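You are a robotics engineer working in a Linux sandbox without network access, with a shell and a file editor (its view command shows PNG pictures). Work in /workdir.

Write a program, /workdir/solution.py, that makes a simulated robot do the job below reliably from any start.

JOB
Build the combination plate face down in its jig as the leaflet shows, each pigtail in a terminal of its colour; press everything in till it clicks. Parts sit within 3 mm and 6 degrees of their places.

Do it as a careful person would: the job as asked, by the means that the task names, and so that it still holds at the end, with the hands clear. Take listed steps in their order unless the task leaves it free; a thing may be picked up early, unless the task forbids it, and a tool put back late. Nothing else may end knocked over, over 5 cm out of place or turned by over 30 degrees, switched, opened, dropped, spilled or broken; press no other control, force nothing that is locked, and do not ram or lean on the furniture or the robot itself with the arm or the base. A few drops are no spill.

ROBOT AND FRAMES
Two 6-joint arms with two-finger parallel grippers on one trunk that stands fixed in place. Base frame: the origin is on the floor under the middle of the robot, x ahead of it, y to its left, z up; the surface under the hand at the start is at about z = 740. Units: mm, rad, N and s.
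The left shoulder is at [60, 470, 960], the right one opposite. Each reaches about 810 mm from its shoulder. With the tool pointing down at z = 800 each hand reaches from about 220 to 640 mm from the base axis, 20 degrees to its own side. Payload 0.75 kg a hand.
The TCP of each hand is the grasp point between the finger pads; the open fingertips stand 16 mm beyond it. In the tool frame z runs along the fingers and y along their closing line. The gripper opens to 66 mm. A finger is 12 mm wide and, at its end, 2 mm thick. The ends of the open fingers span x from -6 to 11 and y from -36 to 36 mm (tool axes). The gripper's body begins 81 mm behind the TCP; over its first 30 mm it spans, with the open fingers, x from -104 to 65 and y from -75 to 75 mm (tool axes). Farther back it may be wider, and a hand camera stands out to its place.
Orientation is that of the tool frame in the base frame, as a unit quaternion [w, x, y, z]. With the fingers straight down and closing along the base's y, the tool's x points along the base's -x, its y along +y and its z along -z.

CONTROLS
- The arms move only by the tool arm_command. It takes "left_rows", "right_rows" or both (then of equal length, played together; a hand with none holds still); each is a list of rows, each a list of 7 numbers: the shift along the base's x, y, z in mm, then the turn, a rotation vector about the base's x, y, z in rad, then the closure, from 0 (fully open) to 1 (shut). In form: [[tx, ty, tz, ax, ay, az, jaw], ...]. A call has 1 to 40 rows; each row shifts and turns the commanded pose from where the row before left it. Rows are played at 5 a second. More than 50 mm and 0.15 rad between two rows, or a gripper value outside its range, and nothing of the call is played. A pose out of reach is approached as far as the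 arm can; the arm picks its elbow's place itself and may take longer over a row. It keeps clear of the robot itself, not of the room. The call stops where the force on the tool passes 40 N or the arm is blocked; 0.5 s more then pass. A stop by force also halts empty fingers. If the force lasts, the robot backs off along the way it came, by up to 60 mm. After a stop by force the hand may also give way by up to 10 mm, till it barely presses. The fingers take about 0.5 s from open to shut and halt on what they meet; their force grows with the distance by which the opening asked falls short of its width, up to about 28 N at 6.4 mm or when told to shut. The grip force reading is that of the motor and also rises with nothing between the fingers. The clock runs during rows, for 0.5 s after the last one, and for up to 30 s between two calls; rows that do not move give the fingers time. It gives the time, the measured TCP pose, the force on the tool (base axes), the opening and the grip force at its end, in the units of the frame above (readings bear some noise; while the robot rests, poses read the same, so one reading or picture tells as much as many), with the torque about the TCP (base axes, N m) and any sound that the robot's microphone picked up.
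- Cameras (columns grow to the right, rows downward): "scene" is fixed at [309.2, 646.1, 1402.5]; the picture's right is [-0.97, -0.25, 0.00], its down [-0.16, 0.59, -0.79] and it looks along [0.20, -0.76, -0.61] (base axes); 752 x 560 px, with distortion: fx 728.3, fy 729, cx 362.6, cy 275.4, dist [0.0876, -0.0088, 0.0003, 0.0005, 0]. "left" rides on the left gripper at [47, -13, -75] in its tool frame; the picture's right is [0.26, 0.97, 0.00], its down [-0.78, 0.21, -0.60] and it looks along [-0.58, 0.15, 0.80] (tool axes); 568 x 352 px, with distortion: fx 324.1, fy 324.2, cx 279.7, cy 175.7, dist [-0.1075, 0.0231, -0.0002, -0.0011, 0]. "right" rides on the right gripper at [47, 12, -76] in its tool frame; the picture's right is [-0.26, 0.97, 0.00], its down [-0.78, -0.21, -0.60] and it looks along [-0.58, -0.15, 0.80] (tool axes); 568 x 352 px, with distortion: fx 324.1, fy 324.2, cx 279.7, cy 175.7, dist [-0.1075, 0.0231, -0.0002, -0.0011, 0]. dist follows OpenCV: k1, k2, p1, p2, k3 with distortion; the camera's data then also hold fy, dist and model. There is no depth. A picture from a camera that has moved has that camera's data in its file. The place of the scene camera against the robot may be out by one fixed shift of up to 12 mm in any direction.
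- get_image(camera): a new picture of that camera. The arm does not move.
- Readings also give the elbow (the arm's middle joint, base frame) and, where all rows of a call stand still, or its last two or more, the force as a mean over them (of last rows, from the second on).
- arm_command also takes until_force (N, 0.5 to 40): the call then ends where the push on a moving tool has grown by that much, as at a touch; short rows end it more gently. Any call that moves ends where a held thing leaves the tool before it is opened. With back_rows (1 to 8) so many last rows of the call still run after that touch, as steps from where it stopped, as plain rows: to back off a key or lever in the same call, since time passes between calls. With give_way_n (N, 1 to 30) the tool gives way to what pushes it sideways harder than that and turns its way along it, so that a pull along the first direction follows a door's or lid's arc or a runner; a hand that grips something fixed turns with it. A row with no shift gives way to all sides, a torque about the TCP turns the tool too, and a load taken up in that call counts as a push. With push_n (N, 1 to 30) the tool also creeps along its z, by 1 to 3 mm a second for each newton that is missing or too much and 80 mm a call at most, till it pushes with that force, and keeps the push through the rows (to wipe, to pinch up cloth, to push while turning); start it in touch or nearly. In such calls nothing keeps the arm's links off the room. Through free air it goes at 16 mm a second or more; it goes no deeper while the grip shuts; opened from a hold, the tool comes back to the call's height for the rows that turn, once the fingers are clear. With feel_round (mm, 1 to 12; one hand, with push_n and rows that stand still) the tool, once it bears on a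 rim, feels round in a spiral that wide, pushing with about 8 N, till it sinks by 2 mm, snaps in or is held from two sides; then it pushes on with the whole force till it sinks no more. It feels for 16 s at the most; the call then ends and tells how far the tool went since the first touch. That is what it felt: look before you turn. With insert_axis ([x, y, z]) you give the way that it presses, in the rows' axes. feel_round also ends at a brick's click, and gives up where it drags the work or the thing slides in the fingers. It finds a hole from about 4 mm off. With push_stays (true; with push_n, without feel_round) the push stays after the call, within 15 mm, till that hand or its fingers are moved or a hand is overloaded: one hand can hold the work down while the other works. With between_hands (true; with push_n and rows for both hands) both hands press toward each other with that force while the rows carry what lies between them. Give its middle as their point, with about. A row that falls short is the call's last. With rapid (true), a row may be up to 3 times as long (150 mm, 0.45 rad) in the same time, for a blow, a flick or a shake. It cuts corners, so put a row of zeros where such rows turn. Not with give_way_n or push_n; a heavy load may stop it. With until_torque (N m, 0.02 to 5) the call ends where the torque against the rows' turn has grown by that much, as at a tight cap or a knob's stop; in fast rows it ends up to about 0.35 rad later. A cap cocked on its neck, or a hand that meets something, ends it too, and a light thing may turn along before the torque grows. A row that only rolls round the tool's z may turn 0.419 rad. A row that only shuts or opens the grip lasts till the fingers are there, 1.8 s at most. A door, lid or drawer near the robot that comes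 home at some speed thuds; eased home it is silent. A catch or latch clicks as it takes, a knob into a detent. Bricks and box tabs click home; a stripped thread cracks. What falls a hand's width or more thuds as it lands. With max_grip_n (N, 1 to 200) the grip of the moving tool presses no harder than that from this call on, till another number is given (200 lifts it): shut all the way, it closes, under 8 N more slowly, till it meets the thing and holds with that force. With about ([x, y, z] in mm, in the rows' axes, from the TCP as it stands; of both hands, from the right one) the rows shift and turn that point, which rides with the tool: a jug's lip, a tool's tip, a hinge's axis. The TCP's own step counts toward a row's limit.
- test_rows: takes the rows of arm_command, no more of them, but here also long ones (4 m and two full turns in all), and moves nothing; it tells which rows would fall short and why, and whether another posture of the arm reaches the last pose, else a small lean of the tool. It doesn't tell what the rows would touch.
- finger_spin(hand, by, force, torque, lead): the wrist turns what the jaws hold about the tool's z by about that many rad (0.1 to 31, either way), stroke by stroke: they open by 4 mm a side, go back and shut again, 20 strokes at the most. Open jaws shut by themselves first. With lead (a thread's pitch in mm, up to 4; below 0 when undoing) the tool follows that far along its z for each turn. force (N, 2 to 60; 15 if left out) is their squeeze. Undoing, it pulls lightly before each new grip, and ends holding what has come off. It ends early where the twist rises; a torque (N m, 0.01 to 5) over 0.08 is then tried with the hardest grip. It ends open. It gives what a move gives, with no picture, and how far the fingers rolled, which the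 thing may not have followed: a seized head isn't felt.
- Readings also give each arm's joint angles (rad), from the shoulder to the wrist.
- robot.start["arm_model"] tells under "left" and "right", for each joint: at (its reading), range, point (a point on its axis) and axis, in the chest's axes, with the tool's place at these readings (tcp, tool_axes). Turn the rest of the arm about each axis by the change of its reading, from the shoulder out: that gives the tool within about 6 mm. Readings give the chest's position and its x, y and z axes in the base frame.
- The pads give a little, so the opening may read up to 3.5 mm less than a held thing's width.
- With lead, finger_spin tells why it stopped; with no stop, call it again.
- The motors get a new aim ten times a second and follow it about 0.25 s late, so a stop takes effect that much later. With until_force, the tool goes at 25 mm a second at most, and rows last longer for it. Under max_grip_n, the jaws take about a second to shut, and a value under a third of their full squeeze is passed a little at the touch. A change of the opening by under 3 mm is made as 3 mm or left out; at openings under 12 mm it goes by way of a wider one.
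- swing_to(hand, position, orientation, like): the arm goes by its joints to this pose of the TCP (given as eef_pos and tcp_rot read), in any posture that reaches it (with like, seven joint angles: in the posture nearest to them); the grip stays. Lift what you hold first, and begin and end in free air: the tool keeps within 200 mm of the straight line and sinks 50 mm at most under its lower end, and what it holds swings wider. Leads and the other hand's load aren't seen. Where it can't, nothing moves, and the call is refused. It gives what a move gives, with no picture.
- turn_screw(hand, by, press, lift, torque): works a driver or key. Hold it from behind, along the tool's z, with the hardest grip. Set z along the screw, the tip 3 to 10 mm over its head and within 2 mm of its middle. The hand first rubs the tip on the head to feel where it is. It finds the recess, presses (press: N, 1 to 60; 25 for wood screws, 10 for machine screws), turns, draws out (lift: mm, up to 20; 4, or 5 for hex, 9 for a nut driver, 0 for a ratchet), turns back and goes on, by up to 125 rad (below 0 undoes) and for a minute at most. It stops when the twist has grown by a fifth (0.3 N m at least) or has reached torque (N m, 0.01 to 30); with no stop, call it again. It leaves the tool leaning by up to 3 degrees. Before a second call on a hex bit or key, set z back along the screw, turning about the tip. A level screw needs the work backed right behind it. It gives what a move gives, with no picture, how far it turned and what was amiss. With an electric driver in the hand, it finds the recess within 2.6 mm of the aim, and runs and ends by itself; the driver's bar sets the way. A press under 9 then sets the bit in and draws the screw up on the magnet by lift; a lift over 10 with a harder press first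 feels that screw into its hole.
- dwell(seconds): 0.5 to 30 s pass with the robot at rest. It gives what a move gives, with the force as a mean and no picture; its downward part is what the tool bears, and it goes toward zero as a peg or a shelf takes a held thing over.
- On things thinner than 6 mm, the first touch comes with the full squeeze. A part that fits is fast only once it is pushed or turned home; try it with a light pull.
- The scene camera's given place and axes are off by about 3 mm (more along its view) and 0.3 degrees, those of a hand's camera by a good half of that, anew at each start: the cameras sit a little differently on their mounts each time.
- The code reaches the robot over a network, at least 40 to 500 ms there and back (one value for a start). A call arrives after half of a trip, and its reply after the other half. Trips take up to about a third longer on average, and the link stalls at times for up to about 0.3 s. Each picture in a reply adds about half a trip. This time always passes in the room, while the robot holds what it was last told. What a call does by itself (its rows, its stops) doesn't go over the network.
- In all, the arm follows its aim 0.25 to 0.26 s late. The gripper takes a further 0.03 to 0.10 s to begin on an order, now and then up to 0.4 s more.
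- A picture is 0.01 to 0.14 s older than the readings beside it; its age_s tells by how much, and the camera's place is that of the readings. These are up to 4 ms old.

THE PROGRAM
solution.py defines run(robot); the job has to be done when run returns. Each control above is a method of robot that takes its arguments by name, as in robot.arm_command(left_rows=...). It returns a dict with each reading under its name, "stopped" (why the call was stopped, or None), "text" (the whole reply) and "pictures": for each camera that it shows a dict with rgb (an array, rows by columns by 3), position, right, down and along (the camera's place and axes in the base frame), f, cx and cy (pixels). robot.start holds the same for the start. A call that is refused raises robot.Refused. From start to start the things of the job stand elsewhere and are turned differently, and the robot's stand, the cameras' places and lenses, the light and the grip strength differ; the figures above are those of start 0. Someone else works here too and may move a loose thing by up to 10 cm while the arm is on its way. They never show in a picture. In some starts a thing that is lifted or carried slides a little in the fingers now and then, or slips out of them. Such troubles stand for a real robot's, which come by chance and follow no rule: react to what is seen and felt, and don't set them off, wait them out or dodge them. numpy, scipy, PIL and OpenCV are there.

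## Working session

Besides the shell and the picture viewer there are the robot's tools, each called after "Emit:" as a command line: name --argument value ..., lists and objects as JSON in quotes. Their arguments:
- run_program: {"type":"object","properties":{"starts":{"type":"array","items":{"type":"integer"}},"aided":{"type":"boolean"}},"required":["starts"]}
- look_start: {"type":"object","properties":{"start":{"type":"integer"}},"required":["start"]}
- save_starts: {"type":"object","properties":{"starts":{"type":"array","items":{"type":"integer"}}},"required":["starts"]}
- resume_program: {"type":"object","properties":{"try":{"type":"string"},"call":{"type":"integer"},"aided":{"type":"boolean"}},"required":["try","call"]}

Start 0 reads:
time: 0.0
left_eef_pos: [348.4, 62.3, 1026.0]
left_tcp_rot: [-0.004, 0.001, 1.0, 0.006]
left_wrist_force: [-0.2, -0.3, -0.2]
left_wrist_torque: [0.0, 0.0, 0.0]
left_gripper_width: 66.0
left_grasp_force: 0.0
left_joint angles: [0.955, 0.539, 0.0, 0.902, 0.0, 1.716, 0.953]
left_elbow: [178.1, 302.9, 1187.1]
right_eef_pos: [351.1, -227.0, 1050.8]
right_tcp_rot: [-0.004, 0.0, 1.0, -0.004]
right_wrist_force: [-0.2, -0.3, -0.3]
right_wrist_torque: [-0.05, -0.05, 0.04]
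right_gripper_width: 66.0
right_grasp_force: 0.0
right_joint angles: [0.696, 0.073, 0.0, 1.511, 0.0, 1.569, 0.695]
right_elbow: [123.0, -417.8, 1254.9]
chest position: [-0.0, 0.0, 959.9]
chest axes: [[1.0, 0.0004, 0.0], [-0.0004, 1.0, 0.0], [0.0, 0.0, 1.0]]
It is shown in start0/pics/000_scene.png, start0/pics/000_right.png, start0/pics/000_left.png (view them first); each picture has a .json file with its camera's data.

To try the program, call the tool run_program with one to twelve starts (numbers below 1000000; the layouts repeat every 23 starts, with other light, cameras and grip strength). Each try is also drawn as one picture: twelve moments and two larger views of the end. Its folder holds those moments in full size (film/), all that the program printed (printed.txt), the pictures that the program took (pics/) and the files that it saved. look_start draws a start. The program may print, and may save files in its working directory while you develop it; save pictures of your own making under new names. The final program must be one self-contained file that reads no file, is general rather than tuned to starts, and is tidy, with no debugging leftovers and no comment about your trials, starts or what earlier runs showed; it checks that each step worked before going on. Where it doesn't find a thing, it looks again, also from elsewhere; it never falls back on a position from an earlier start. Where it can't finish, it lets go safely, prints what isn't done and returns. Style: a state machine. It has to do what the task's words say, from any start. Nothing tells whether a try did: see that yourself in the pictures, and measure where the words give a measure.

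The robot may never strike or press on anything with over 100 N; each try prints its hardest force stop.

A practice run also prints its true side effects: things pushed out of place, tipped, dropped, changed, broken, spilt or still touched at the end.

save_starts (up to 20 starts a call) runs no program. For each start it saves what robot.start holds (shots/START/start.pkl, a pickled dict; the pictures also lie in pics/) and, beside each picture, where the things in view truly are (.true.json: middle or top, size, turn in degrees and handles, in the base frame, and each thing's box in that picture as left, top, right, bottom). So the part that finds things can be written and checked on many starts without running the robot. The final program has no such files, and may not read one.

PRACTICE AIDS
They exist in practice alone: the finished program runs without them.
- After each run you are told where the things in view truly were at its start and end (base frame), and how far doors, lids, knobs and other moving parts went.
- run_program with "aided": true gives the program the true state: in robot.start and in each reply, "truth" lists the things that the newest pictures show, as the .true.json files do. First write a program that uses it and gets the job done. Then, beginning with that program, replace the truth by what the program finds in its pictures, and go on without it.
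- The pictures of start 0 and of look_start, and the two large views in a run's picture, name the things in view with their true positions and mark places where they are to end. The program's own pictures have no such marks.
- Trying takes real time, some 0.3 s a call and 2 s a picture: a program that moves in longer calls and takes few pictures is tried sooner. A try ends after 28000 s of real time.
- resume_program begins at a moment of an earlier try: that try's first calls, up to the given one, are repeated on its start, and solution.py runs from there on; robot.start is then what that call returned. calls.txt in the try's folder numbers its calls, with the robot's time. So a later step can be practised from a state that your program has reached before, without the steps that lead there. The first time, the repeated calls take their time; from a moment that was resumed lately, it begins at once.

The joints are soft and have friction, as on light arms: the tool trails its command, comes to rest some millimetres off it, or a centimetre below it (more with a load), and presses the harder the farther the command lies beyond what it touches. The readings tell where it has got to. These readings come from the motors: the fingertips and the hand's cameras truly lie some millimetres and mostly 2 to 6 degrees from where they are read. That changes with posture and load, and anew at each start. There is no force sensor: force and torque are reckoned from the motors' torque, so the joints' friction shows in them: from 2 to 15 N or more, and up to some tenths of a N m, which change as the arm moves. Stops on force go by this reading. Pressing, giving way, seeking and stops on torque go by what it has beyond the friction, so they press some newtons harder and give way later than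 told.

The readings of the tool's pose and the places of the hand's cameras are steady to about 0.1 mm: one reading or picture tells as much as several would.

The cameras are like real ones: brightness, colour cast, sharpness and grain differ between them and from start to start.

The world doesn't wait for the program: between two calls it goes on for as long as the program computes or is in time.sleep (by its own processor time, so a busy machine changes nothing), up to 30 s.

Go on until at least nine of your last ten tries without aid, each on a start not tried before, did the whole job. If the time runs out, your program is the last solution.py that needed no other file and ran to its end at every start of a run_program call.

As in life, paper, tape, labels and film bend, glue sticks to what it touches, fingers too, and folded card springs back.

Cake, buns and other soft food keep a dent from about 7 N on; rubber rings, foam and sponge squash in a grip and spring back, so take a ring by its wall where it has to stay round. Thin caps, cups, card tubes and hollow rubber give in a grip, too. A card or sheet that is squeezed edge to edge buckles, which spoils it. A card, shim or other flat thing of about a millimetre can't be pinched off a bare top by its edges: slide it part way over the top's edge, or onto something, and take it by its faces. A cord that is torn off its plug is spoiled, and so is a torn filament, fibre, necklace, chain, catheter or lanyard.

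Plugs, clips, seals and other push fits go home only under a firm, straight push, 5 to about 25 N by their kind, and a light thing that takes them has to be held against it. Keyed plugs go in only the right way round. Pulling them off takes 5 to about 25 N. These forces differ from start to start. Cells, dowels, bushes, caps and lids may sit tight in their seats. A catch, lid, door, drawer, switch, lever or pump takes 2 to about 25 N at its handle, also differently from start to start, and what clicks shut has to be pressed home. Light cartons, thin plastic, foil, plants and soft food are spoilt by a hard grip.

```bash
cd /workdir; ls -laR . | head -50; cat start0/pics/*.json | head -100
```

```text
.:
total 16
drwxr-xr-x  4 agent agent 4096 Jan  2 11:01 .
drwxr-xr-x 22 root  root  4096 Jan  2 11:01 ..
drwxr-xr-x  2 agent agent 4096 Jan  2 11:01 pics
drwxr-xr-x  3 agent agent 4096 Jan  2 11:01 start0

./pics:
total 8
drwxr-xr-x 2 agent agent 4096 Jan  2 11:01 .
drwxr-xr-x 4 agent agent 4096 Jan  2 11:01 ..

./start0:
total 12
drwxr-xr-x 3 agent agent 4096 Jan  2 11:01 .
drwxr-xr-x 4 agent agent 4096 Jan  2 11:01 ..
drwxr-xr-x 2 agent agent 4096 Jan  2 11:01 pics

./start0/pics:
total 1232
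drwxr-xr-x 2 agent agent   4096 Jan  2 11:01 .
drwxr-xr-x 3 agent agent   4096 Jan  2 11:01 ..
-rw-r--r-- 1 agent agent    272 Jan  1  1970 000_left.json
-rw-r--r-- 1 agent agent 278439 Jan  1  1970 000_left.png
-rw-r--r-- 1 agent agent    279 Jan  1  1970 000_right.json
-rw-r--r-- 1 agent agent 278055 Jan  1  1970 000_right.png
-rw-r--r-- 1 agent agent    275 Jan  1  1970 000_scene.json
-rw-r--r-- 1 agent agent 682587 Jan  1  1970 000_scene.png
{"position": [302.9, 49.0, 1101.6], "right": [-0.2553, 0.9668, 0.0142], "down": [0.781, 0.1976, 0.5925], "along": [0.57, 0.1623, -0.8055], "f": 324.1, "cx": 279.7, "cy": 175.7, "fy": 324.2, "dist": [-0.1075, 0.0231, -0.0002, -0.0011, 0], "model": "radial", "age_s": 0.092}{"position": [304.2, -212.3, 1126.2], "right": [0.2549, 0.9669, -0.0102], "down": [0.7814, -0.1998, 0.5912], "along": [0.5696, -0.1588, -0.8064], "f": 324.1, "cx": 279.7, "cy": 175.7, "fy": 324.2, "dist": [-0.1075, 0.0231, -0.0002, -0.0011, 0], "model": "radial", "age_s": 0.083}{"position": [309.2, 646.1, 1402.5], "right": [-0.9673, -0.2538, 0.0], "down": [-0.1557, 0.5936, -0.7896], "along": [0.2004, -0.7637, -0.6136], "f": 728.3, "cx": 362.6, "cy": 275.4, "fy": 729.0, "dist": [0.0876, -0.0088, 0.0003, 0.0005, 0], "model": "radial", "age_s": 0.099}
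```

View /workdir/start0/pics/000_scene.png

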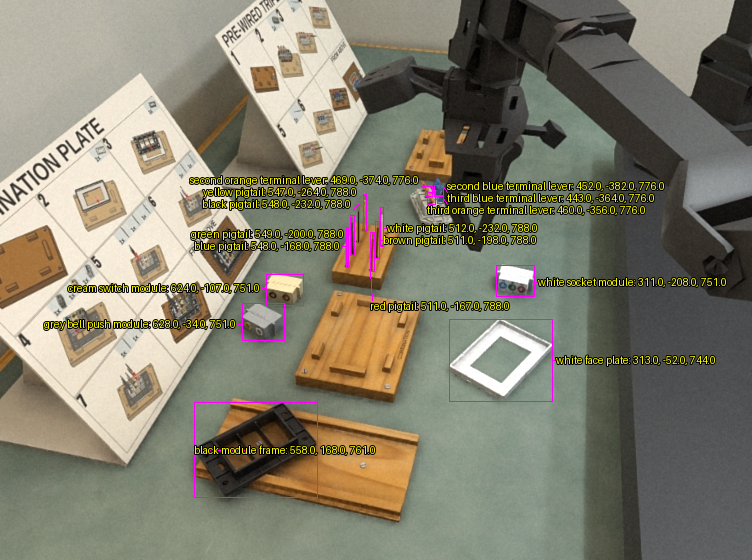

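View /workdir/start0/pics/000_right.png

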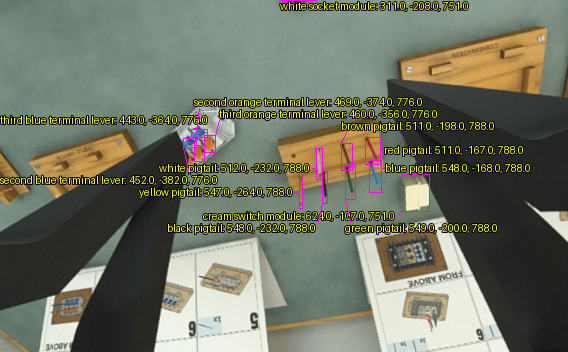

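View /workdir/start0/pics/000_left.png

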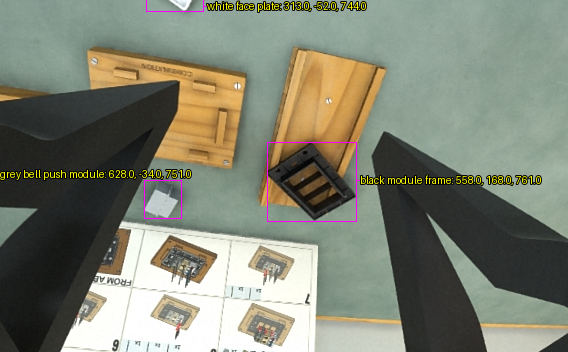

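Emit:
save_starts --starts '[0,1,2,3,4,5,6,7,8,9,10,11]'

```text
shots/0: start.pkl, pics/000_scene.true.json, pics/000_right.true.json, pics/000_left.true.json
shots/1: start.pkl, pics/000_scene.true.json, pics/000_right.true.json, pics/000_left.true.json
shots/2: start.pkl, pics/000_scene.true.json, pics/000_right.true.json, pics/000_left.true.json
shots/3: start.pkl, pics/000_scene.true.json, pics/000_right.true.json, pics/000_left.true.json
shots/4: start.pkl, pics/000_scene.true.json, pics/000_right.true.json, pics/000_left.true.json
shots/5: start.pkl, pics/000_scene.true.json, pics/000_right.true.json, pics/000_left.true.json
shots/6: start.pkl, pics/000_scene.true.json, pics/000_right.true.json, pics/000_left.true.json
shots/7: start.pkl, pics/000_scene.true.json, pics/000_right.true.json, pics/000_left.true.json
shots/8: start.pkl, pics/000_scene.true.json, pics/000_right.true.json, pics/000_left.true.json
shots/9: start.pkl, pics/000_scene.true.json, pics/000_right.true.json, pics/000_left.true.json
shots/10: start.pkl, pics/000_scene.true.json, pics/000_right.true.json, pics/000_left.true.json
shots/11: start.pkl, pics/000_scene.true.json, pics/000_right.true.json, pics/000_left.true.json
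```

Emit:
look_start --start 1

```text
time: 0.0
left_eef_pos: [352.7, 29.7, 955.9]
left_tcp_rot: [-0.004, 0.001, 1.0, 0.007]
left_wrist_force: [-1.2, 1.2, 0.1]
left_wrist_torque: [-0.04, -0.05, 0.0]
left_gripper_width: 66.0
left_grasp_force: 0.0
left_joint angles: [0.984, 0.667, 0.0, 0.916, 0.0, 1.576, 0.983]
left_elbow: [187.9, 277.1, 1159.0]
right_eef_pos: [388.4, -297.3, 981.2]
right_tcp_rot: [-0.004, -0.001, 1.0, -0.003]
right_wrist_force: [0.2, 0.1, -0.7]
right_wrist_torque: [0.02, -0.03, 0.0]
right_gripper_width: 66.0
right_grasp_force: 0.0
right_joint angles: [0.485, 0.077, 0.0, 1.742, -0.002, 1.335, 0.483]
right_elbow: [133.0, -431.1, 1254.2]
chest position: [-0.0, 0.2, 960.1]
chest axes: [[1.0, 0.0, 0.0], [0.0, 1.0, 0.0], [0.0, 0.0, 1.0]]
pictures: runs/002_start1/pics/000_scene.png, runs/002_start1/pics/000_right.png, runs/002_start1/pics/000_left.png
```

```bash
cd /workdir; cat shots/0/pics/000_scene.true.json; echo; cat shots/0/pics/000_left.true.json; echo; python3 -c "
import pickle
d=pickle.load(open('shots/0/start.pkl','rb'))
for k,v in d.items():
    if k=='pictures':
        for c,p in v.items(): print(c,{a:(b.shape if hasattr(b,'shape') else b) for a,b in p.items()})
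    else: print(k,':',v)
"; nproc; free -g; python3 -V; pip list 2>/dev/null
```

```text
{"time_s": 0.0, "things": [{"name": "white face plate", "centre": [313.0, -52.0, 744.0], "size": [118.0, 79.0, 9.0], "yaw": 64.0, "tilt": 0, "foot_top_z": [740.0, 749.0], "box": [449, 319, 552, 401]}, {"name": "black module frame", "centre": [558.0, 168.0, 761.0], "size": [112.0, 73.0, 16.0], "yaw": -129.0, "tilt": 0, "foot_top_z": [753.0, 769.0], "box": [194, 402, 317, 497]}, {"name": "white socket module", "centre": [311.0, -208.0, 751.0], "size": [22.0, 51.0, 34.0], "yaw": 84.0, "tilt": 90, "foot_top_z": [740.0, 762.0], "box": [496, 265, 534, 296]}, {"name": "cream switch module", "centre": [624.0, -107.0, 751.0], "size": [22.0, 51.0, 34.0], "yaw": 88.0, "tilt": 90, "foot_top_z": [740.0, 762.0], "box": [266, 274, 303, 305]}, {"name": "grey bell push module", "centre": [628.0, -34.0, 751.0], "size": [22.0, 51.0, 34.0], "yaw": 68.0, "tilt": 90, "foot_top_z": [740.0, 762.0], "box": [242, 303, 284, 340]}, {"name": "blue pigtail", "centre": [548.0, -168.0, 788.0], "size": [4.0, 4.0, 76.0], "yaw": -90.0, "tilt": 2, "foot_top_z": [750.0, 826.0], "box": [346, 227, 348, 267]}, {"name": "green pigtail", "centre": [549.0, -200.0, 788.0], "size": [4.0, 4.0, 76.0], "yaw": -90.0, "tilt": 2, "foot_top_z": [750.0, 826.0], "box": [350, 215, 354, 255]}, {"name": "red pigtail", "centre": [511.0, -167.0, 788.0], "size": [4.0, 4.0, 76.0], "yaw": -90.0, "tilt": 2, "foot_top_z": [750.0, 826.0], "box": [370, 232, 374, 271]}, {"name": "black pigtail", "centre": [548.0, -232.0, 788.0], "size": [4.0, 4.0, 76.0], "yaw": -90.0, "tilt": 2, "foot_top_z": [750.0, 826.0], "box": [357, 204, 359, 243]}, {"name": "brown pigtail", "centre": [511.0, -198.0, 788.0], "size": [4.0, 4.0, 76.0], "yaw": -90.0, "tilt": 2, "foot_top_z":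 [750.0, 826.0], "box": [375, 221, 379, 258]}, {"name": "yellow pigtail", "centre": [547.0, -264.0, 788.0], "size": [4.0, 4.0, 76.0], "yaw": -90.0, "tilt": 2, "foot_top_z": [750.0, 826.0], "box": [363, 194, 366, 231]}, {"name": "white pigtail", "centre": [512.0, -232.0, 788.0], "size": [4.0, 4.0, 76.0], "yaw": -90.0, "tilt": 2, "foot_top_z": [750.0, 826.0], "box": [380, 207, 383, 246]}, {"name": "third blue terminal lever", "centre": [443.0, -364.0, 776.0], "moves": "turns", "axis": [-0.42, 0.91, 0.0], "pivot": [447.0, -362.0, 769.0], "now": 60.0, "shut_open": [0.0, 60.0], "box": [437, 195, 443, 203]}, {"name": "third orange terminal lever", "centre": [460.0, -356.0, 776.0], "moves": "turns", "axis": [0.42, -0.91, 0.0], "pivot": [456.0, -358.0, 769.0], "now": 60.0, "shut_open": [0.0, 60.0], "box": [427, 192, 435, 204]}, {"name": "second blue terminal lever", "centre": [452.0, -382.0, 776.0], "moves": "turns", "axis": [-0.42, 0.91, 0.0], "pivot": [456.0, -380.0, 769.0], "now": 60.0, "shut_open": [0.0, 60.0], "box": [434, 185, 443, 196]}, {"name": "second orange terminal lever", "centre": [469.0, -374.0, 776.0], "moves": "turns", "axis": [0.42, -0.91, 0.0], "pivot": [465.0, -376.0, 769.0], "now": 60.0, "shut_open": [0.0, 60.0], "box": [425, 186, 432, 196]}]}
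{"time_s": 0.0, "things": [{"name": "white face plate", "centre": [313.0, -52.0, 744.0], "size": [118.0, 79.0, 9.0], "yaw": 64.0, "tilt": 0, "foot_top_z": [740.0, 749.0], "box": [146, -18, 203, 11]}, {"name": "black module frame", "centre": [558.0, 168.0, 761.0], "size": [112.0, 73.0, 16.0], "yaw": -129.0, "tilt": 0, "foot_top_z": [753.0, 769.0], "box": [267, 142, 356, 221]}, {"name": "white socket module", "centre": [311.0, -208.0, 751.0], "size": [22.0, 51.0, 34.0], "yaw": 84.0, "tilt": 90, "foot_top_z": [740.0, 762.0]}, {"name": "cream switch module", "centre": [624.0, -107.0, 751.0], "size": [22.0, 51.0, 34.0], "yaw": 88.0, "tilt": 90, "foot_top_z": [740.0, 762.0]}, {"name": "grey bell push module", "centre": [628.0, -34.0, 751.0], "size": [22.0, 51.0, 34.0], "yaw": 68.0, "tilt": 90, "foot_top_z": [740.0, 762.0], "box": [144, 180, 181, 218]}, {"name": "blue pigtail", "centre": [548.0, -168.0, 788.0], "size": [4.0, 4.0, 76.0], "yaw": -90.0, "tilt": 2, "foot_top_z": [750.0, 826.0]}, {"name": "green pigtail", "centre": [549.0, -200.0, 788.0], "size": [4.0, 4.0, 76.0], "yaw": -90.0, "tilt": 2, "foot_top_z": [750.0, 826.0]}, {"name": "red pigtail", "centre": [511.0, -167.0, 788.0], "size": [4.0, 4.0, 76.0], "yaw": -90.0, "tilt": 2, "foot_top_z": [750.0, 826.0]}, {"name": "black pigtail", "centre": [548.0, -232.0, 788.0], "size": [4.0, 4.0, 76.0], "yaw": -90.0, "tilt": 2, "foot_top_z": [750.0, 826.0]}, {"name": "brown pigtail", "centre": [511.0, -198.0, 788.0], "size": [4.0, 4.0, 76.0], "yaw": -90.0, "tilt": 2, "foot_top_z": [750.0, 826.0]}, {"name": "yellow pigtail", "centre": [547.0, -264.0, 788.0], "size": [4.0, 4.0, 76.0], "yaw": -90.0, "tilt": 2, "foot_top_z": [750.0, 826.0]}, {"name": "white pigtail", "centre": [512.0, -232.0, 788.0], "size": [4.0, 4.0, 76.0], "yaw":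 -90.0, "tilt": 2, "foot_top_z": [750.0, 826.0]}, {"name": "third blue terminal lever", "centre": [443.0, -364.0, 776.0], "moves": "turns", "axis": [-0.42, 0.91, 0.0], "pivot": [447.0, -362.0, 769.0], "now": 60.0, "shut_open": [0.0, 60.0]}, {"name": "third orange terminal lever", "centre": [460.0, -356.0, 776.0], "moves": "turns", "axis": [0.42, -0.91, 0.0], "pivot": [456.0, -358.0, 769.0], "now": 60.0, "shut_open": [0.0, 60.0]}, {"name": "second blue terminal lever", "centre": [452.0, -382.0, 776.0], "moves": "turns", "axis": [-0.42, 0.91, 0.0], "pivot": [456.0, -380.0, 769.0], "now": 60.0, "shut_open": [0.0, 60.0]}, {"name": "second orange terminal lever", "centre": [469.0, -374.0, 776.0], "moves": "turns", "axis": [0.42, -0.91, 0.0], "pivot": [465.0, -376.0, 769.0], "now": 60.0, "shut_open": [0.0, 60.0]}]}
stopped : None
text : time: 0.0
left_eef_pos: [348.4, 62.3, 1026.0]
left_tcp_rot: [-0.004, 0.001, 1.0, 0.006]
left_wrist_force: [-0.2, -0.3, -0.2]
left_wrist_torque: [0.0, 0.0, 0.0]
left_gripper_width: 66.0
left_grasp_force: 0.0
left_joint angles: [0.955, 0.539, 0.0, 0.902, 0.0, 1.716, 0.953]
left_elbow: [178.1, 302.9, 1187.1]
right_eef_pos: [351.1, -227.0, 1050.8]
right_tcp_rot: [-0.004, 0.0, 1.0, -0.004]
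right_wrist_force: [-0.2, -0.3, -0.3]
right_wrist_torque: [-0.05, -0.05, 0.04]
right_gripper_width: 66.0
right_grasp_force: 0.0
right_joint angles: [0.696, 0.073, 0.0, 1.511, 0.0, 1.569, 0.695]
right_elbow: [123.0, -417.8, 1254.9]
chest position: [-0.0, 0.0, 959.9]
chest axes: [[1.0, 0.0004, 0.0], [-0.0004, 1.0, 0.0], [0.0, 0.0, 1.0]]
time : 0.0
left_eef_pos : [348.4, 62.3, 1026.0]
left_tcp_rot : [-0.004, 0.001, 1.0, 0.006]
left_wrist_force : [-0.2, -0.3, -0.2]
left_wrist_torque : [0.0, 0.0, 0.0]
left_gripper_width : 66.0
left_grasp_force : 0.0
left_joint angles : [0.955, 0.539, 0.0, 0.902, 0.0, 1.716, 0.953]
left_elbow : [178.1, 302.9, 1187.1]
right_eef_pos : [351.1, -227.0, 1050.8]
right_tcp_rot : [-0.004, 0.0, 1.0, -0.004]
right_wrist_force : [-0.2, -0.3, -0.3]
right_wrist_torque : [-0.05, -0.05, 0.04]
right_gripper_width : 66.0
right_grasp_force : 0.0
right_joint angles : [0.696, 0.073, 0.0, 1.511, 0.0, 1.569, 0.695]
right_elbow : [123.0, -417.8, 1254.9]
chest position : [-0.0, 0.0, 959.9]
chest axes : [[1.0, 0.0004, 0.0], [-0.0004, 1.0, 0.0], [0.0, 0.0, 1.0]]
scene {'position': (3,), 'right': (3,), 'down': (3,), 'along': (3,), 'f': 728.3, 'cx': 362.6, 'cy': 275.4, 'fy': 729.0, 'dist': (5,), 'model': 'radial', 'age_s': 0.099, 'rgb': (560, 752, 3)}
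right {'position': (3,), 'right': (3,), 'down': (3,), 'along': (3,), 'f': 324.1, 'cx': 279.7, 'cy': 175.7, 'fy': 324.2, 'dist': (5,), 'model': 'radial', 'age_s': 0.083, 'rgb': (352, 568, 3)}
left {'position': (3,), 'right': (3,), 'down': (3,), 'along': (3,), 'f': 324.1, 'cx': 279.7, 'cy': 175.7, 'fy': 324.2, 'dist': (5,), 'model': 'radial', 'age_s': 0.092, 'rgb': (352, 568, 3)}
arm_model : {'left': {'at': [0.95504, 0.53878, 0.0, 0.90286, 0.0, 1.71514, 0.95278], 'range': [[-3.05433, 3.05433], [-1.81514, 1.22173], [0.0, 0.0], [0.03491, 3.10669], [-3.05433, 3.05433], [-1.8326, 2.19911], [-3.05433, 3.05433]], 'point': [[60.0, 470.0, -48.0], [60.0, 470.0, 0.0], [60.0, 470.0, 0.0], [178.4, 302.6, 227.0], [292.9, 140.7, 252.7], [350.2, 59.7, 265.6], [349.3, 61.0, 160.9]], 'axis': [[0.0, 0.0, -1.0], [0.8164, 0.5775, 0.0], [0.0, 0.0, 0.0], [0.8164, 0.5775, 0.0], [-0.5727, 0.8096, -0.1289], [0.8164, 0.5775, 0.0], [0.0087, -0.0124, 0.9999]], 'slides': [False, False, False, False, False, False, False], 'tcp': [348.6, 62.2, 65.9], 'tool_axes': [[-1.0, 0.0015, 0.0079], [0.0016, 0.9999, 0.0124], [-0.0079, 0.0124, -0.9999]]}, 'right': {'at': [0.69586, 0.07383, 0.0, 1.51128, -0.00035, 1.56923, 0.69482], 'range': [[-3.05433, 3.05433], [-1.81514, 1.22173], [0.0, 0.0], [0.03491, 3.10669], [-3.05433, 3.05433], [-1.8326, 2.19911], [-3.05433, 3.05433]], 'point': [[60.0, -470.0, -48.1], [60.0, -470.0, 0.0], [60.0, -470.0, 0.0], [122.5, -417.8, 294.8], [276.0, -289.6, 292.0], [352.8, -225.5, 290.5], [351.8, -226.4, 185.8]], 'axis': [[0.0, 0.0, 1.0], [-0.641, 0.7675, 0.0], [0.0, 0.0, 0.0], [-0.641, 0.7675, 0.0], [0.7674, 0.641, -0.0142], [-0.641, 0.7675, -0.0004], [-0.0094, -0.0084, -0.9999]], 'slides': [False, False, False, False, False, False, False], 'tcp': [351.0, -227.2, 90.8], 'tool_axes':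 [[-1.0, -0.0002, 0.0087], [-0.0002, 1.0, -0.0084], [-0.0086, -0.0084, -0.9999]]}}
2
               total        used        free      shared  buff/cache   available
Mem:               3           0           3           0           0           3
Swap:              0           0           0
Python 3.13.15
```

View /workdir/runs/002_start1/pics/000_scene.png

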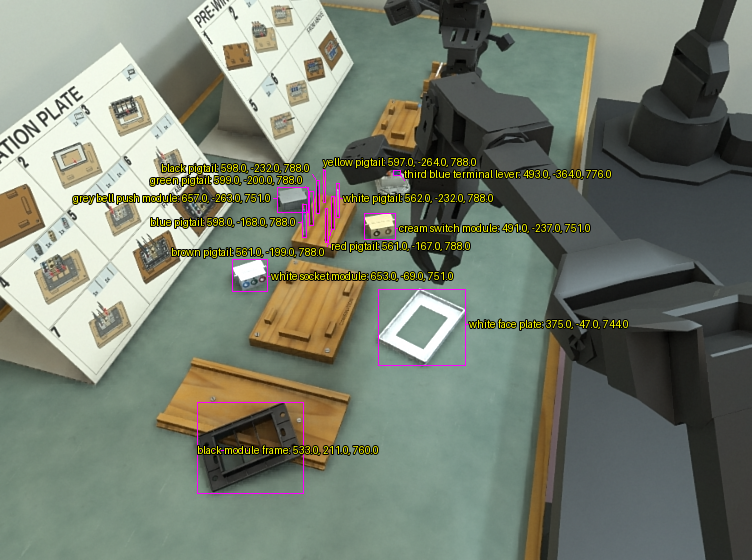

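View /workdir/shots/0/pics/000_scene.png

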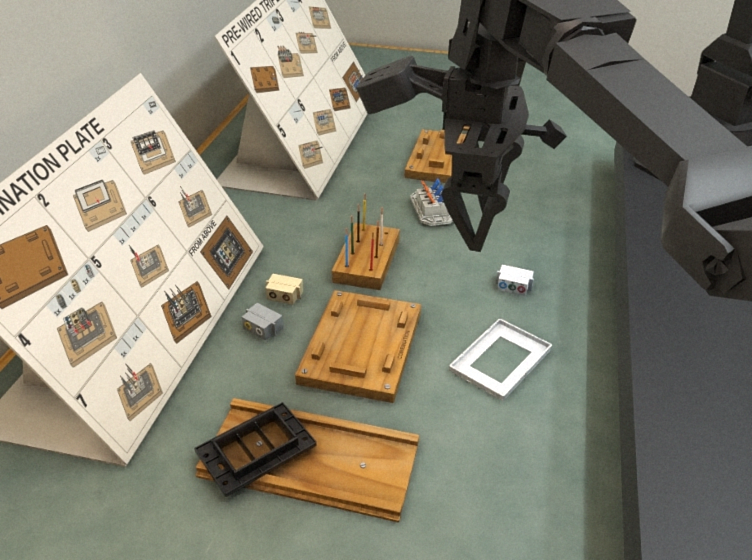

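Emit:
save_starts --starts '[12,13,14,15,16,17,18,19,20,21,22,23,24,25,46]'

```text
shots/12: start.pkl, pics/000_scene.true.json, pics/000_right.true.json, pics/000_left.true.json
shots/13: start.pkl, pics/000_scene.true.json, pics/000_right.true.json, pics/000_left.true.json
shots/14: start.pkl, pics/000_scene.true.json, pics/000_right.true.json, pics/000_left.true.json
shots/15: start.pkl, pics/000_scene.true.json, pics/000_right.true.json, pics/000_left.true.json
shots/16: start.pkl, pics/000_scene.true.json, pics/000_right.true.json, pics/000_left.true.json
shots/17: start.pkl, pics/000_scene.true.json, pics/000_right.true.json, pics/000_left.true.json
shots/18: start.pkl, pics/000_scene.true.json, pics/000_right.true.json, pics/000_left.true.json
shots/19: start.pkl, pics/000_scene.true.json, pics/000_right.true.json, pics/000_left.true.json
shots/20: start.pkl, pics/000_scene.true.json, pics/000_right.true.json, pics/000_left.true.json
shots/21: start.pkl, pics/000_scene.true.json, pics/000_right.true.json, pics/000_left.true.json
shots/22: start.pkl, pics/000_scene.true.json, pics/000_right.true.json, pics/000_left.true.json
shots/23: start.pkl, pics/000_scene.true.json, pics/000_right.true.json, pics/000_left.true.json
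shots/24: start.pkl, pics/000_scene.true.json, pics/000_right.true.json, pics/000_left.true.json
shots/25: start.pkl, pics/000_scene.true.json, pics/000_right.true.json, pics/000_left.true.json
shots/46: start.pkl, pics/000_scene.true.json, pics/000_right.true.json, pics/000_left.true.json
```

```bash
cd /workdir; mkdir -p v; cat > sheet.py <<'E'
import sys,cv2,numpy as np
def sheet(files,cols,scale,out,labels=None):
    ims=[]
    for i,f in enumerate(files):
        im=cv2.imread(f) if isinstance(f,str) else f
        im=cv2.resize(im,None,fx=scale,fy=scale,interpolation=cv2.INTER_AREA if scale<1 else cv2.INTER_CUBIC)
        if labels: cv2.putText(im,str(labels[i]),(5,20),0,0.6,(0,0,255),2)
        ims.append(im)
    H=max(i.shape[0] for i in ims);W=max(i.shape[1] for i in ims)
    ims=[cv2.copyMakeBorder(i,0,H-i.shape[0],0,W-i.shape[1],cv2.BORDER_CONSTANT) for i in ims]
    while len(ims)%cols: ims.append(np.zeros_like(ims[0]))
    cv2.imwrite(out,np.vstack([np.hstack(ims[i:i+cols]) for i in range(0,len(ims),cols)]))
E
python3 -c "
from sheet import *
sheet([f'shots/{i}/pics/000_scene.png' for i in range(0,6)],3,0.85,'v/a.png',list(range(6)))
sheet([f'shots/{i}/pics/000_scene.png' for i in range(6,12)],3,0.85,'v/b.png',list(range(6,12)))
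"
```

```text
(no output)
```

View /workdir/v/a.png

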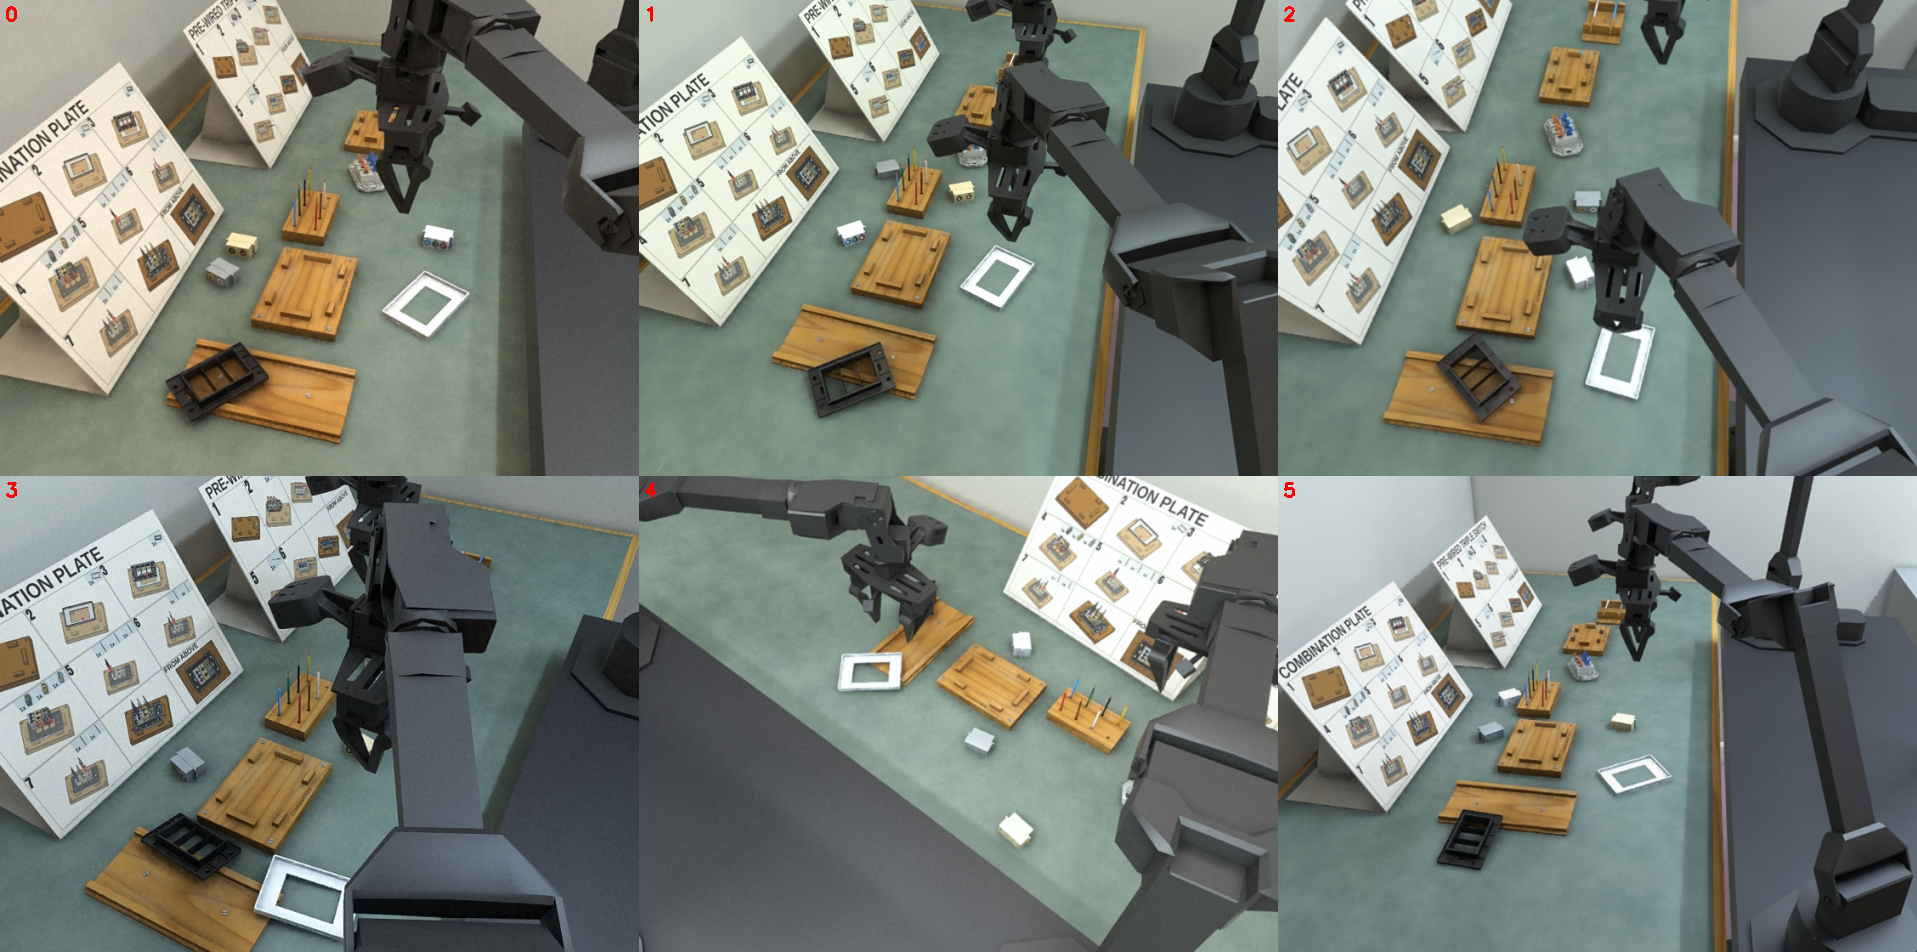

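View /workdir/v/b.png

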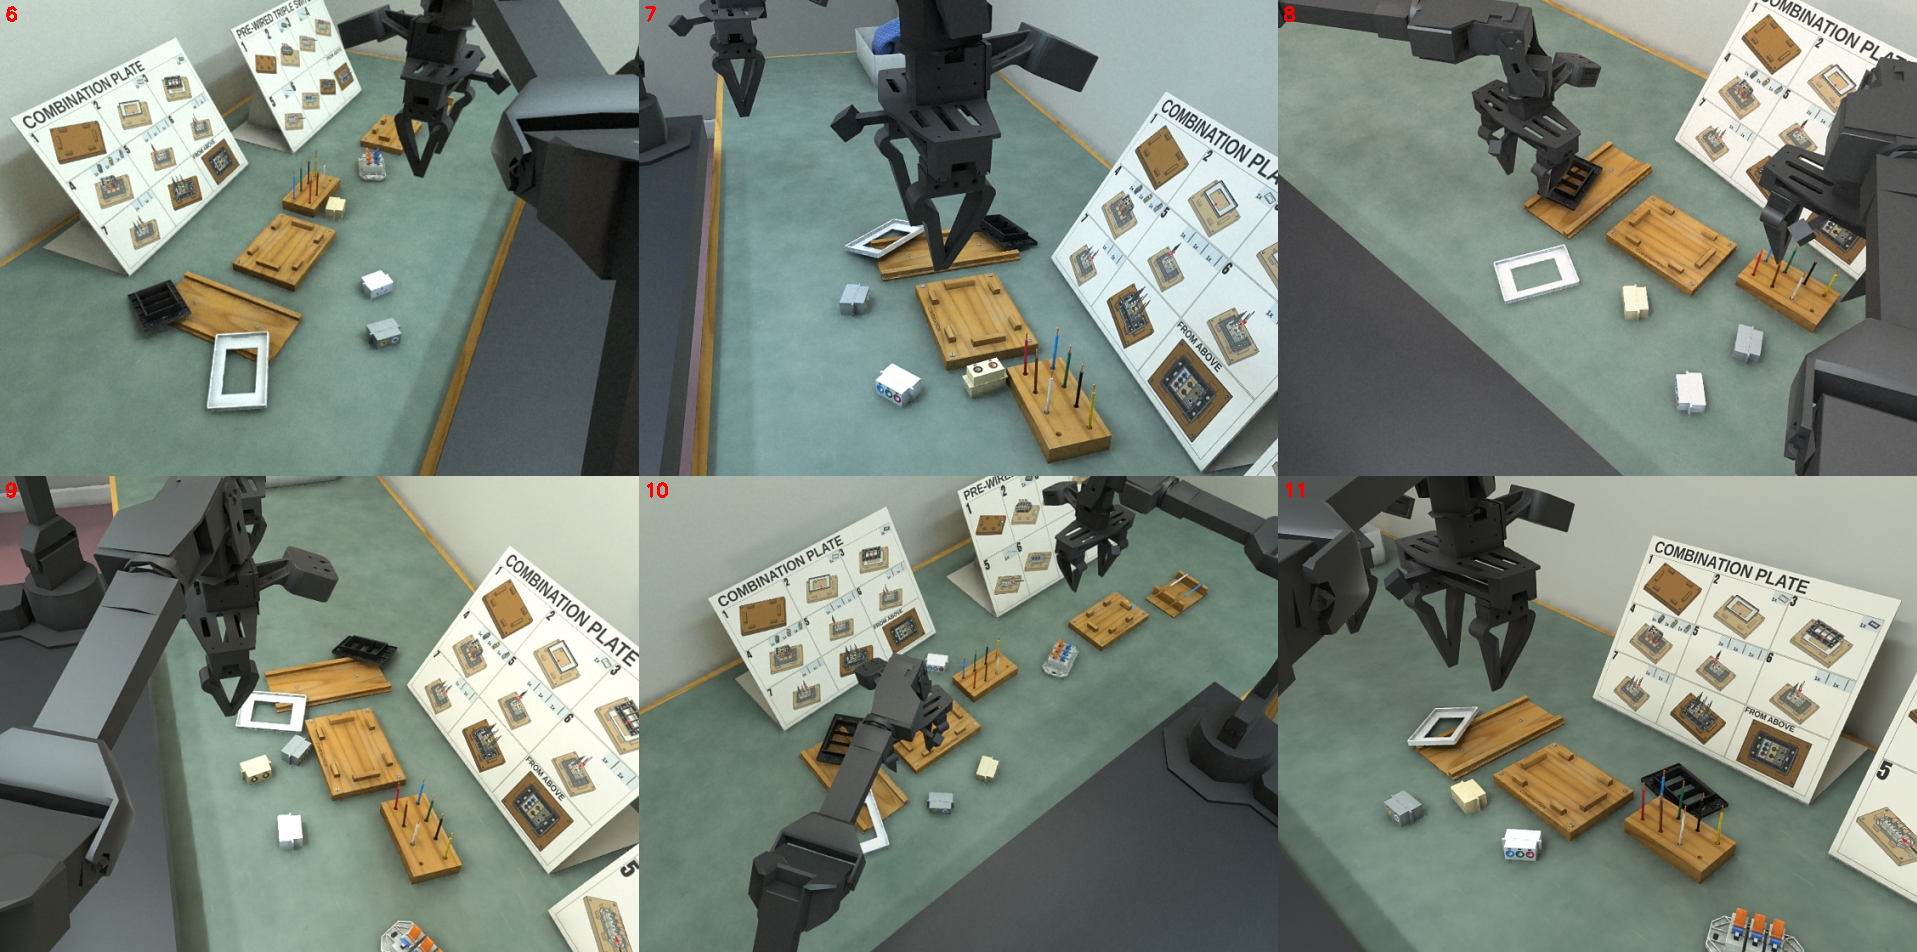

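```bash
cd /workdir; python3 -c "
import json,pickle
for s in list(range(26))+[46]:
    d={}
    for c in ['scene','left','right']:
        for t in json.load(open(f'shots/{s}/pics/000_{c}.true.json'))['things']:
            d[t['name']]=t
    p=pickle.load(open(f'shots/{s}/start.pkl','rb'))
    o=[]
    for n,t in d.items():
        if 'lever' in n or 'pigtail' in n: continue
        o.append('%s(%d,%d,%d|%d,%d)'%(n.split()[1][:4],*t['centre'],t.get('yaw',0),t.get('tilt',0)))
    pg=[t for n,t in d.items() if n=='blue pigtail']
    print(s,' '.join(o),'blue',pg[0]['centre'][:2] if pg else None, len([n for n in d if 'pigtail' in n]))
"
```

```text
0 face(313,-52,744|64,0) modu(558,168,761|-129,0) sock(311,-208,751|84,90) swit(624,-107,751|88,90) bell(628,-34,751|68,90) blue [548.0, -168.0] 7
1 face(375,-47,744|73,0) modu(533,211,760|37,11) sock(653,-69,751|132,90) swit(491,-237,751|121,90) bell(657,-263,751|-56,90) blue [598.0, -168.0] 7
2 face(343,12,744|82,0) modu(545,78,760|-39,6) sock(426,-121,751|-149,90) swit(658,-197,751|-46,90) bell(437,-270,751|99,90) blue [598.0, -218.0] 7
3 face(357,42,753|12,8) modu(530,46,759|-7,16) sock(426,-310,751|9,90) swit(407,-222,751|76,90) bell(620,-69,751|71,90) blue [548.0, -218.0] 7
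4 face(367,120,754|127,9) modu(581,182,757|-143,9) sock(610,-67,751|129,90) swit(273,-283,751|-7,90) bell(371,-140,751|11,90) blue [548.0, -218.0] 7
5 face(342,27,744|35,0) modu(589,249,755|-94,7) sock(649,-211,751|-51,90) swit(382,-145,751|-99,90) bell(650,-64,751|-47,90) blue [598.0, -168.0] 7
6 face(467,239,753|119,7) modu(653,190,759|147,11) sock(359,-16,751|-35,90) swit(514,-189,751|-166,90) bell(309,81,751|137,90) blue [598.0, -168.0] 7
7 face(465,159,753|35,12) modu(658,129,756|108,13) sock(412,-183,751|-142,90) swit(515,-206,757|97,0) bell(389,2,751|-21,90) blue [598.0, -218.0] 7
8 face(351,40,744|-30,0) modu(533,134,759|-165,8) sock(345,-256,751|131,90) swit(408,-112,751|-45,90) bell(459,-273,751|-66,90) blue [598.0, -218.0] 7
9 face(377,196,753|158,12) modu(597,317,759|-46,10) sock(348,-57,751|-10,90) swit(324,72,751|-81,90) bell(397,95,751|-48,90) blue [548.0, -68.0] 7
10 face(406,103,753|-18,8) modu(582,25,760|-54,6) sock(626,-256,751|131,90) swit(343,-157,751|-147,90) bell(343,-39,751|137,90) blue [548.0, -268.0] 7
11 face(501,119,755|37,9) modu(665,-255,748|78,0) sock(422,-183,751|-139,90) swit(429,-54,751|-7,90) bell(348,-13,751|-178,90) blue [598.0, -268.0] 7
12 face(440,130,753|148,8) modu(588,222,758|92,11) sock(621,-343,751|-126,90) swit(684,-186,751|-76,90) bell(311,-253,751|-59,90) blue [598.0, -168.0] 7
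13 face(429,314,756|114,10) modu(589,301,761|-156,0) sock(415,-68,751|99,90) swit(301,59,751|72,90) bell(622,13,751|-126,90) brid(408,-640,765|-90,0) brid(452,-640,765|-90,0) blue [548.0, -68.0] 7
14 face(431,134,756|-32,6) modu(581,76,760|79,6) sock(593,-63,751|149,90) swit(378,-52,751|-172,90) bell(314,-316,751|79,90) blue [548.0, -218.0] 7
15 face(365,-46,744|-147,0) modu(576,191,760|22,8) sock(669,-98,751|73,90) swit(496,-271,751|23,90) blue [598.0, -168.0] 5
16 face(325,77,744|43,0) modu(515,221,759|-107,10) sock(393,-43,751|-27,90) swit(453,-273,751|-57,90) bell(455,-190,751|-103,90) blue [548.0, -168.0] 7
17 face(401,130,754|-162,7) modu(550,228,758|-103,9) sock(365,-18,751|97,90) swit(584,-332,751|-6,90) bell(352,-316,751|107,90) blue [548.0, -168.0] 7
18 face(342,61,744|-86,0) modu(596,-49,755|108,6) sock(357,-108,751|22,90) swit(341,-195,751|-39,90) bell(381,-345,751|-173,90) blue [548.0, -268.0] 7
19 face(408,123,752|-135,8) modu(579,162,760|-45,11) sock(473,-238,751|-141,90) swit(596,-404,751|-177,90) bell(396,-155,751|77,90) blue [598.0, -218.0] 7
20 face(448,265,756|-96,11) modu(339,86,748|0,0) sock(609,-120,751|-145,90) swit(565,-298,751|-68,90) bell(355,-106,751|-165,90) blue [548.0, -118.0] 7
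21 face(336,21,744|-28,0) modu(581,176,761|73,0) sock(620,-26,751|155,90) swit(619,-249,751|-3,90) bell(372,-96,751|-57,90) blue [548.0, -168.0] 7
22 face(403,202,757|-113,0) modu(596,286,757|-135,8) sock(421,-126,751|120,90) swit(363,-217,751|-61,90) bell(585,-288,751|-16,90) blue [548.0, -118.0] 7
23 face(313,-52,744|64,0) modu(558,167,761|-129,0) sock(311,-208,751|84,90) swit(624,-107,751|88,90) bell(628,-34,751|68,90) blue [548.0, -168.0] 7
24 face(375,-47,744|73,0) modu(533,211,760|37,11) sock(653,-69,751|132,90) swit(491,-237,751|121,90) bell(657,-263,751|-56,90) blue [598.0, -168.0] 7
25 face(343,12,744|82,0) modu(545,78,760|-39,6) sock(426,-121,751|-149,90) swit(658,-197,751|-46,90) bell(437,-270,751|99,90) blue [598.0, -218.0] 7
46 face(313,-52,744|64,0) modu(558,168,761|-129,0) sock(311,-208,751|84,90) swit(624,-107,751|88,90) bell(628,-34,751|68,90) blue [548.0, -168.0] 7
```

```bash
cd /workdir; cat > geo.py <<'E'
import numpy as np, cv2, pickle, json
from scipy.spatial.transform import Rotation as Rot
def K(c): return np.array([[c['f'],0,c['cx']],[0,c['fy'],c['cy']],[0,0,1.]])
def Rc(c): return np.array([c['right'],c['down'],c['along']],float).T
def ray(c,uv):
    p=cv2.undistortPoints(np.array(uv,float).reshape(-1,1,2),K(c),np.array(c['dist'],float)).reshape(-1,2)
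    return np.c_[p,np.ones(len(p))]@Rc(c).T
def onz(c,uv,z):
    d=ray(c,uv);o=np.array(c['position'],float)
    return o+d*((z-o[2])/d[:,2])[:,None]
def proj(c,P):
    q=(np.array(P,float).reshape(-1,3)-np.array(c['position']))@Rc(c)
    return cv2.projectPoints(q,np.zeros(3),np.zeros(3),K(c),np.array(c['dist'],float))[0].reshape(-1,2)
def start(s): return pickle.load(open(f'/workdir/shots/{s}/start.pkl','rb'))
E
python3 -c "
from geo import *
c=start(0)['pictures']['scene']
print(onz(c,[(127,464),(264,245),(0,440),(318,198),(220,187)],740).round())
print('jig',onz(c,[(296,374),(393,393),(421,304),(333,291)],755).round())
for z in [880,900,920,940]: print(z,onz(c,[(141,73)],z).round())
"
python3 -c "
import cv2
im=cv2.imread('/workdir/shots/6/pics/000_scene.png')[30:330,0:300]
im2=cv2.imread('/workdir/shots/11/pics/000_scene.png')[60:400,360:740]
from sheet import *
sheet([im,im2],2,2.6,'v/a.png')
"
```

```text
[[ 691.  214.  740.]
 [ 694. -214.  740.]
 [ 845.  218.  740.]
 [ 654. -368.  740.]
 [ 831. -359.  740.]]
jig [[ 550.   52.  755.]
 [ 427.   53.  755.]
 [ 427. -118.  755.]
 [ 552. -115.  755.]]
880 [[1011. -472.  880.]]
900 [[ 984. -429.  900.]]
920 [[ 957. -386.  920.]]
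940 [[ 930. -343.  940.]]
```

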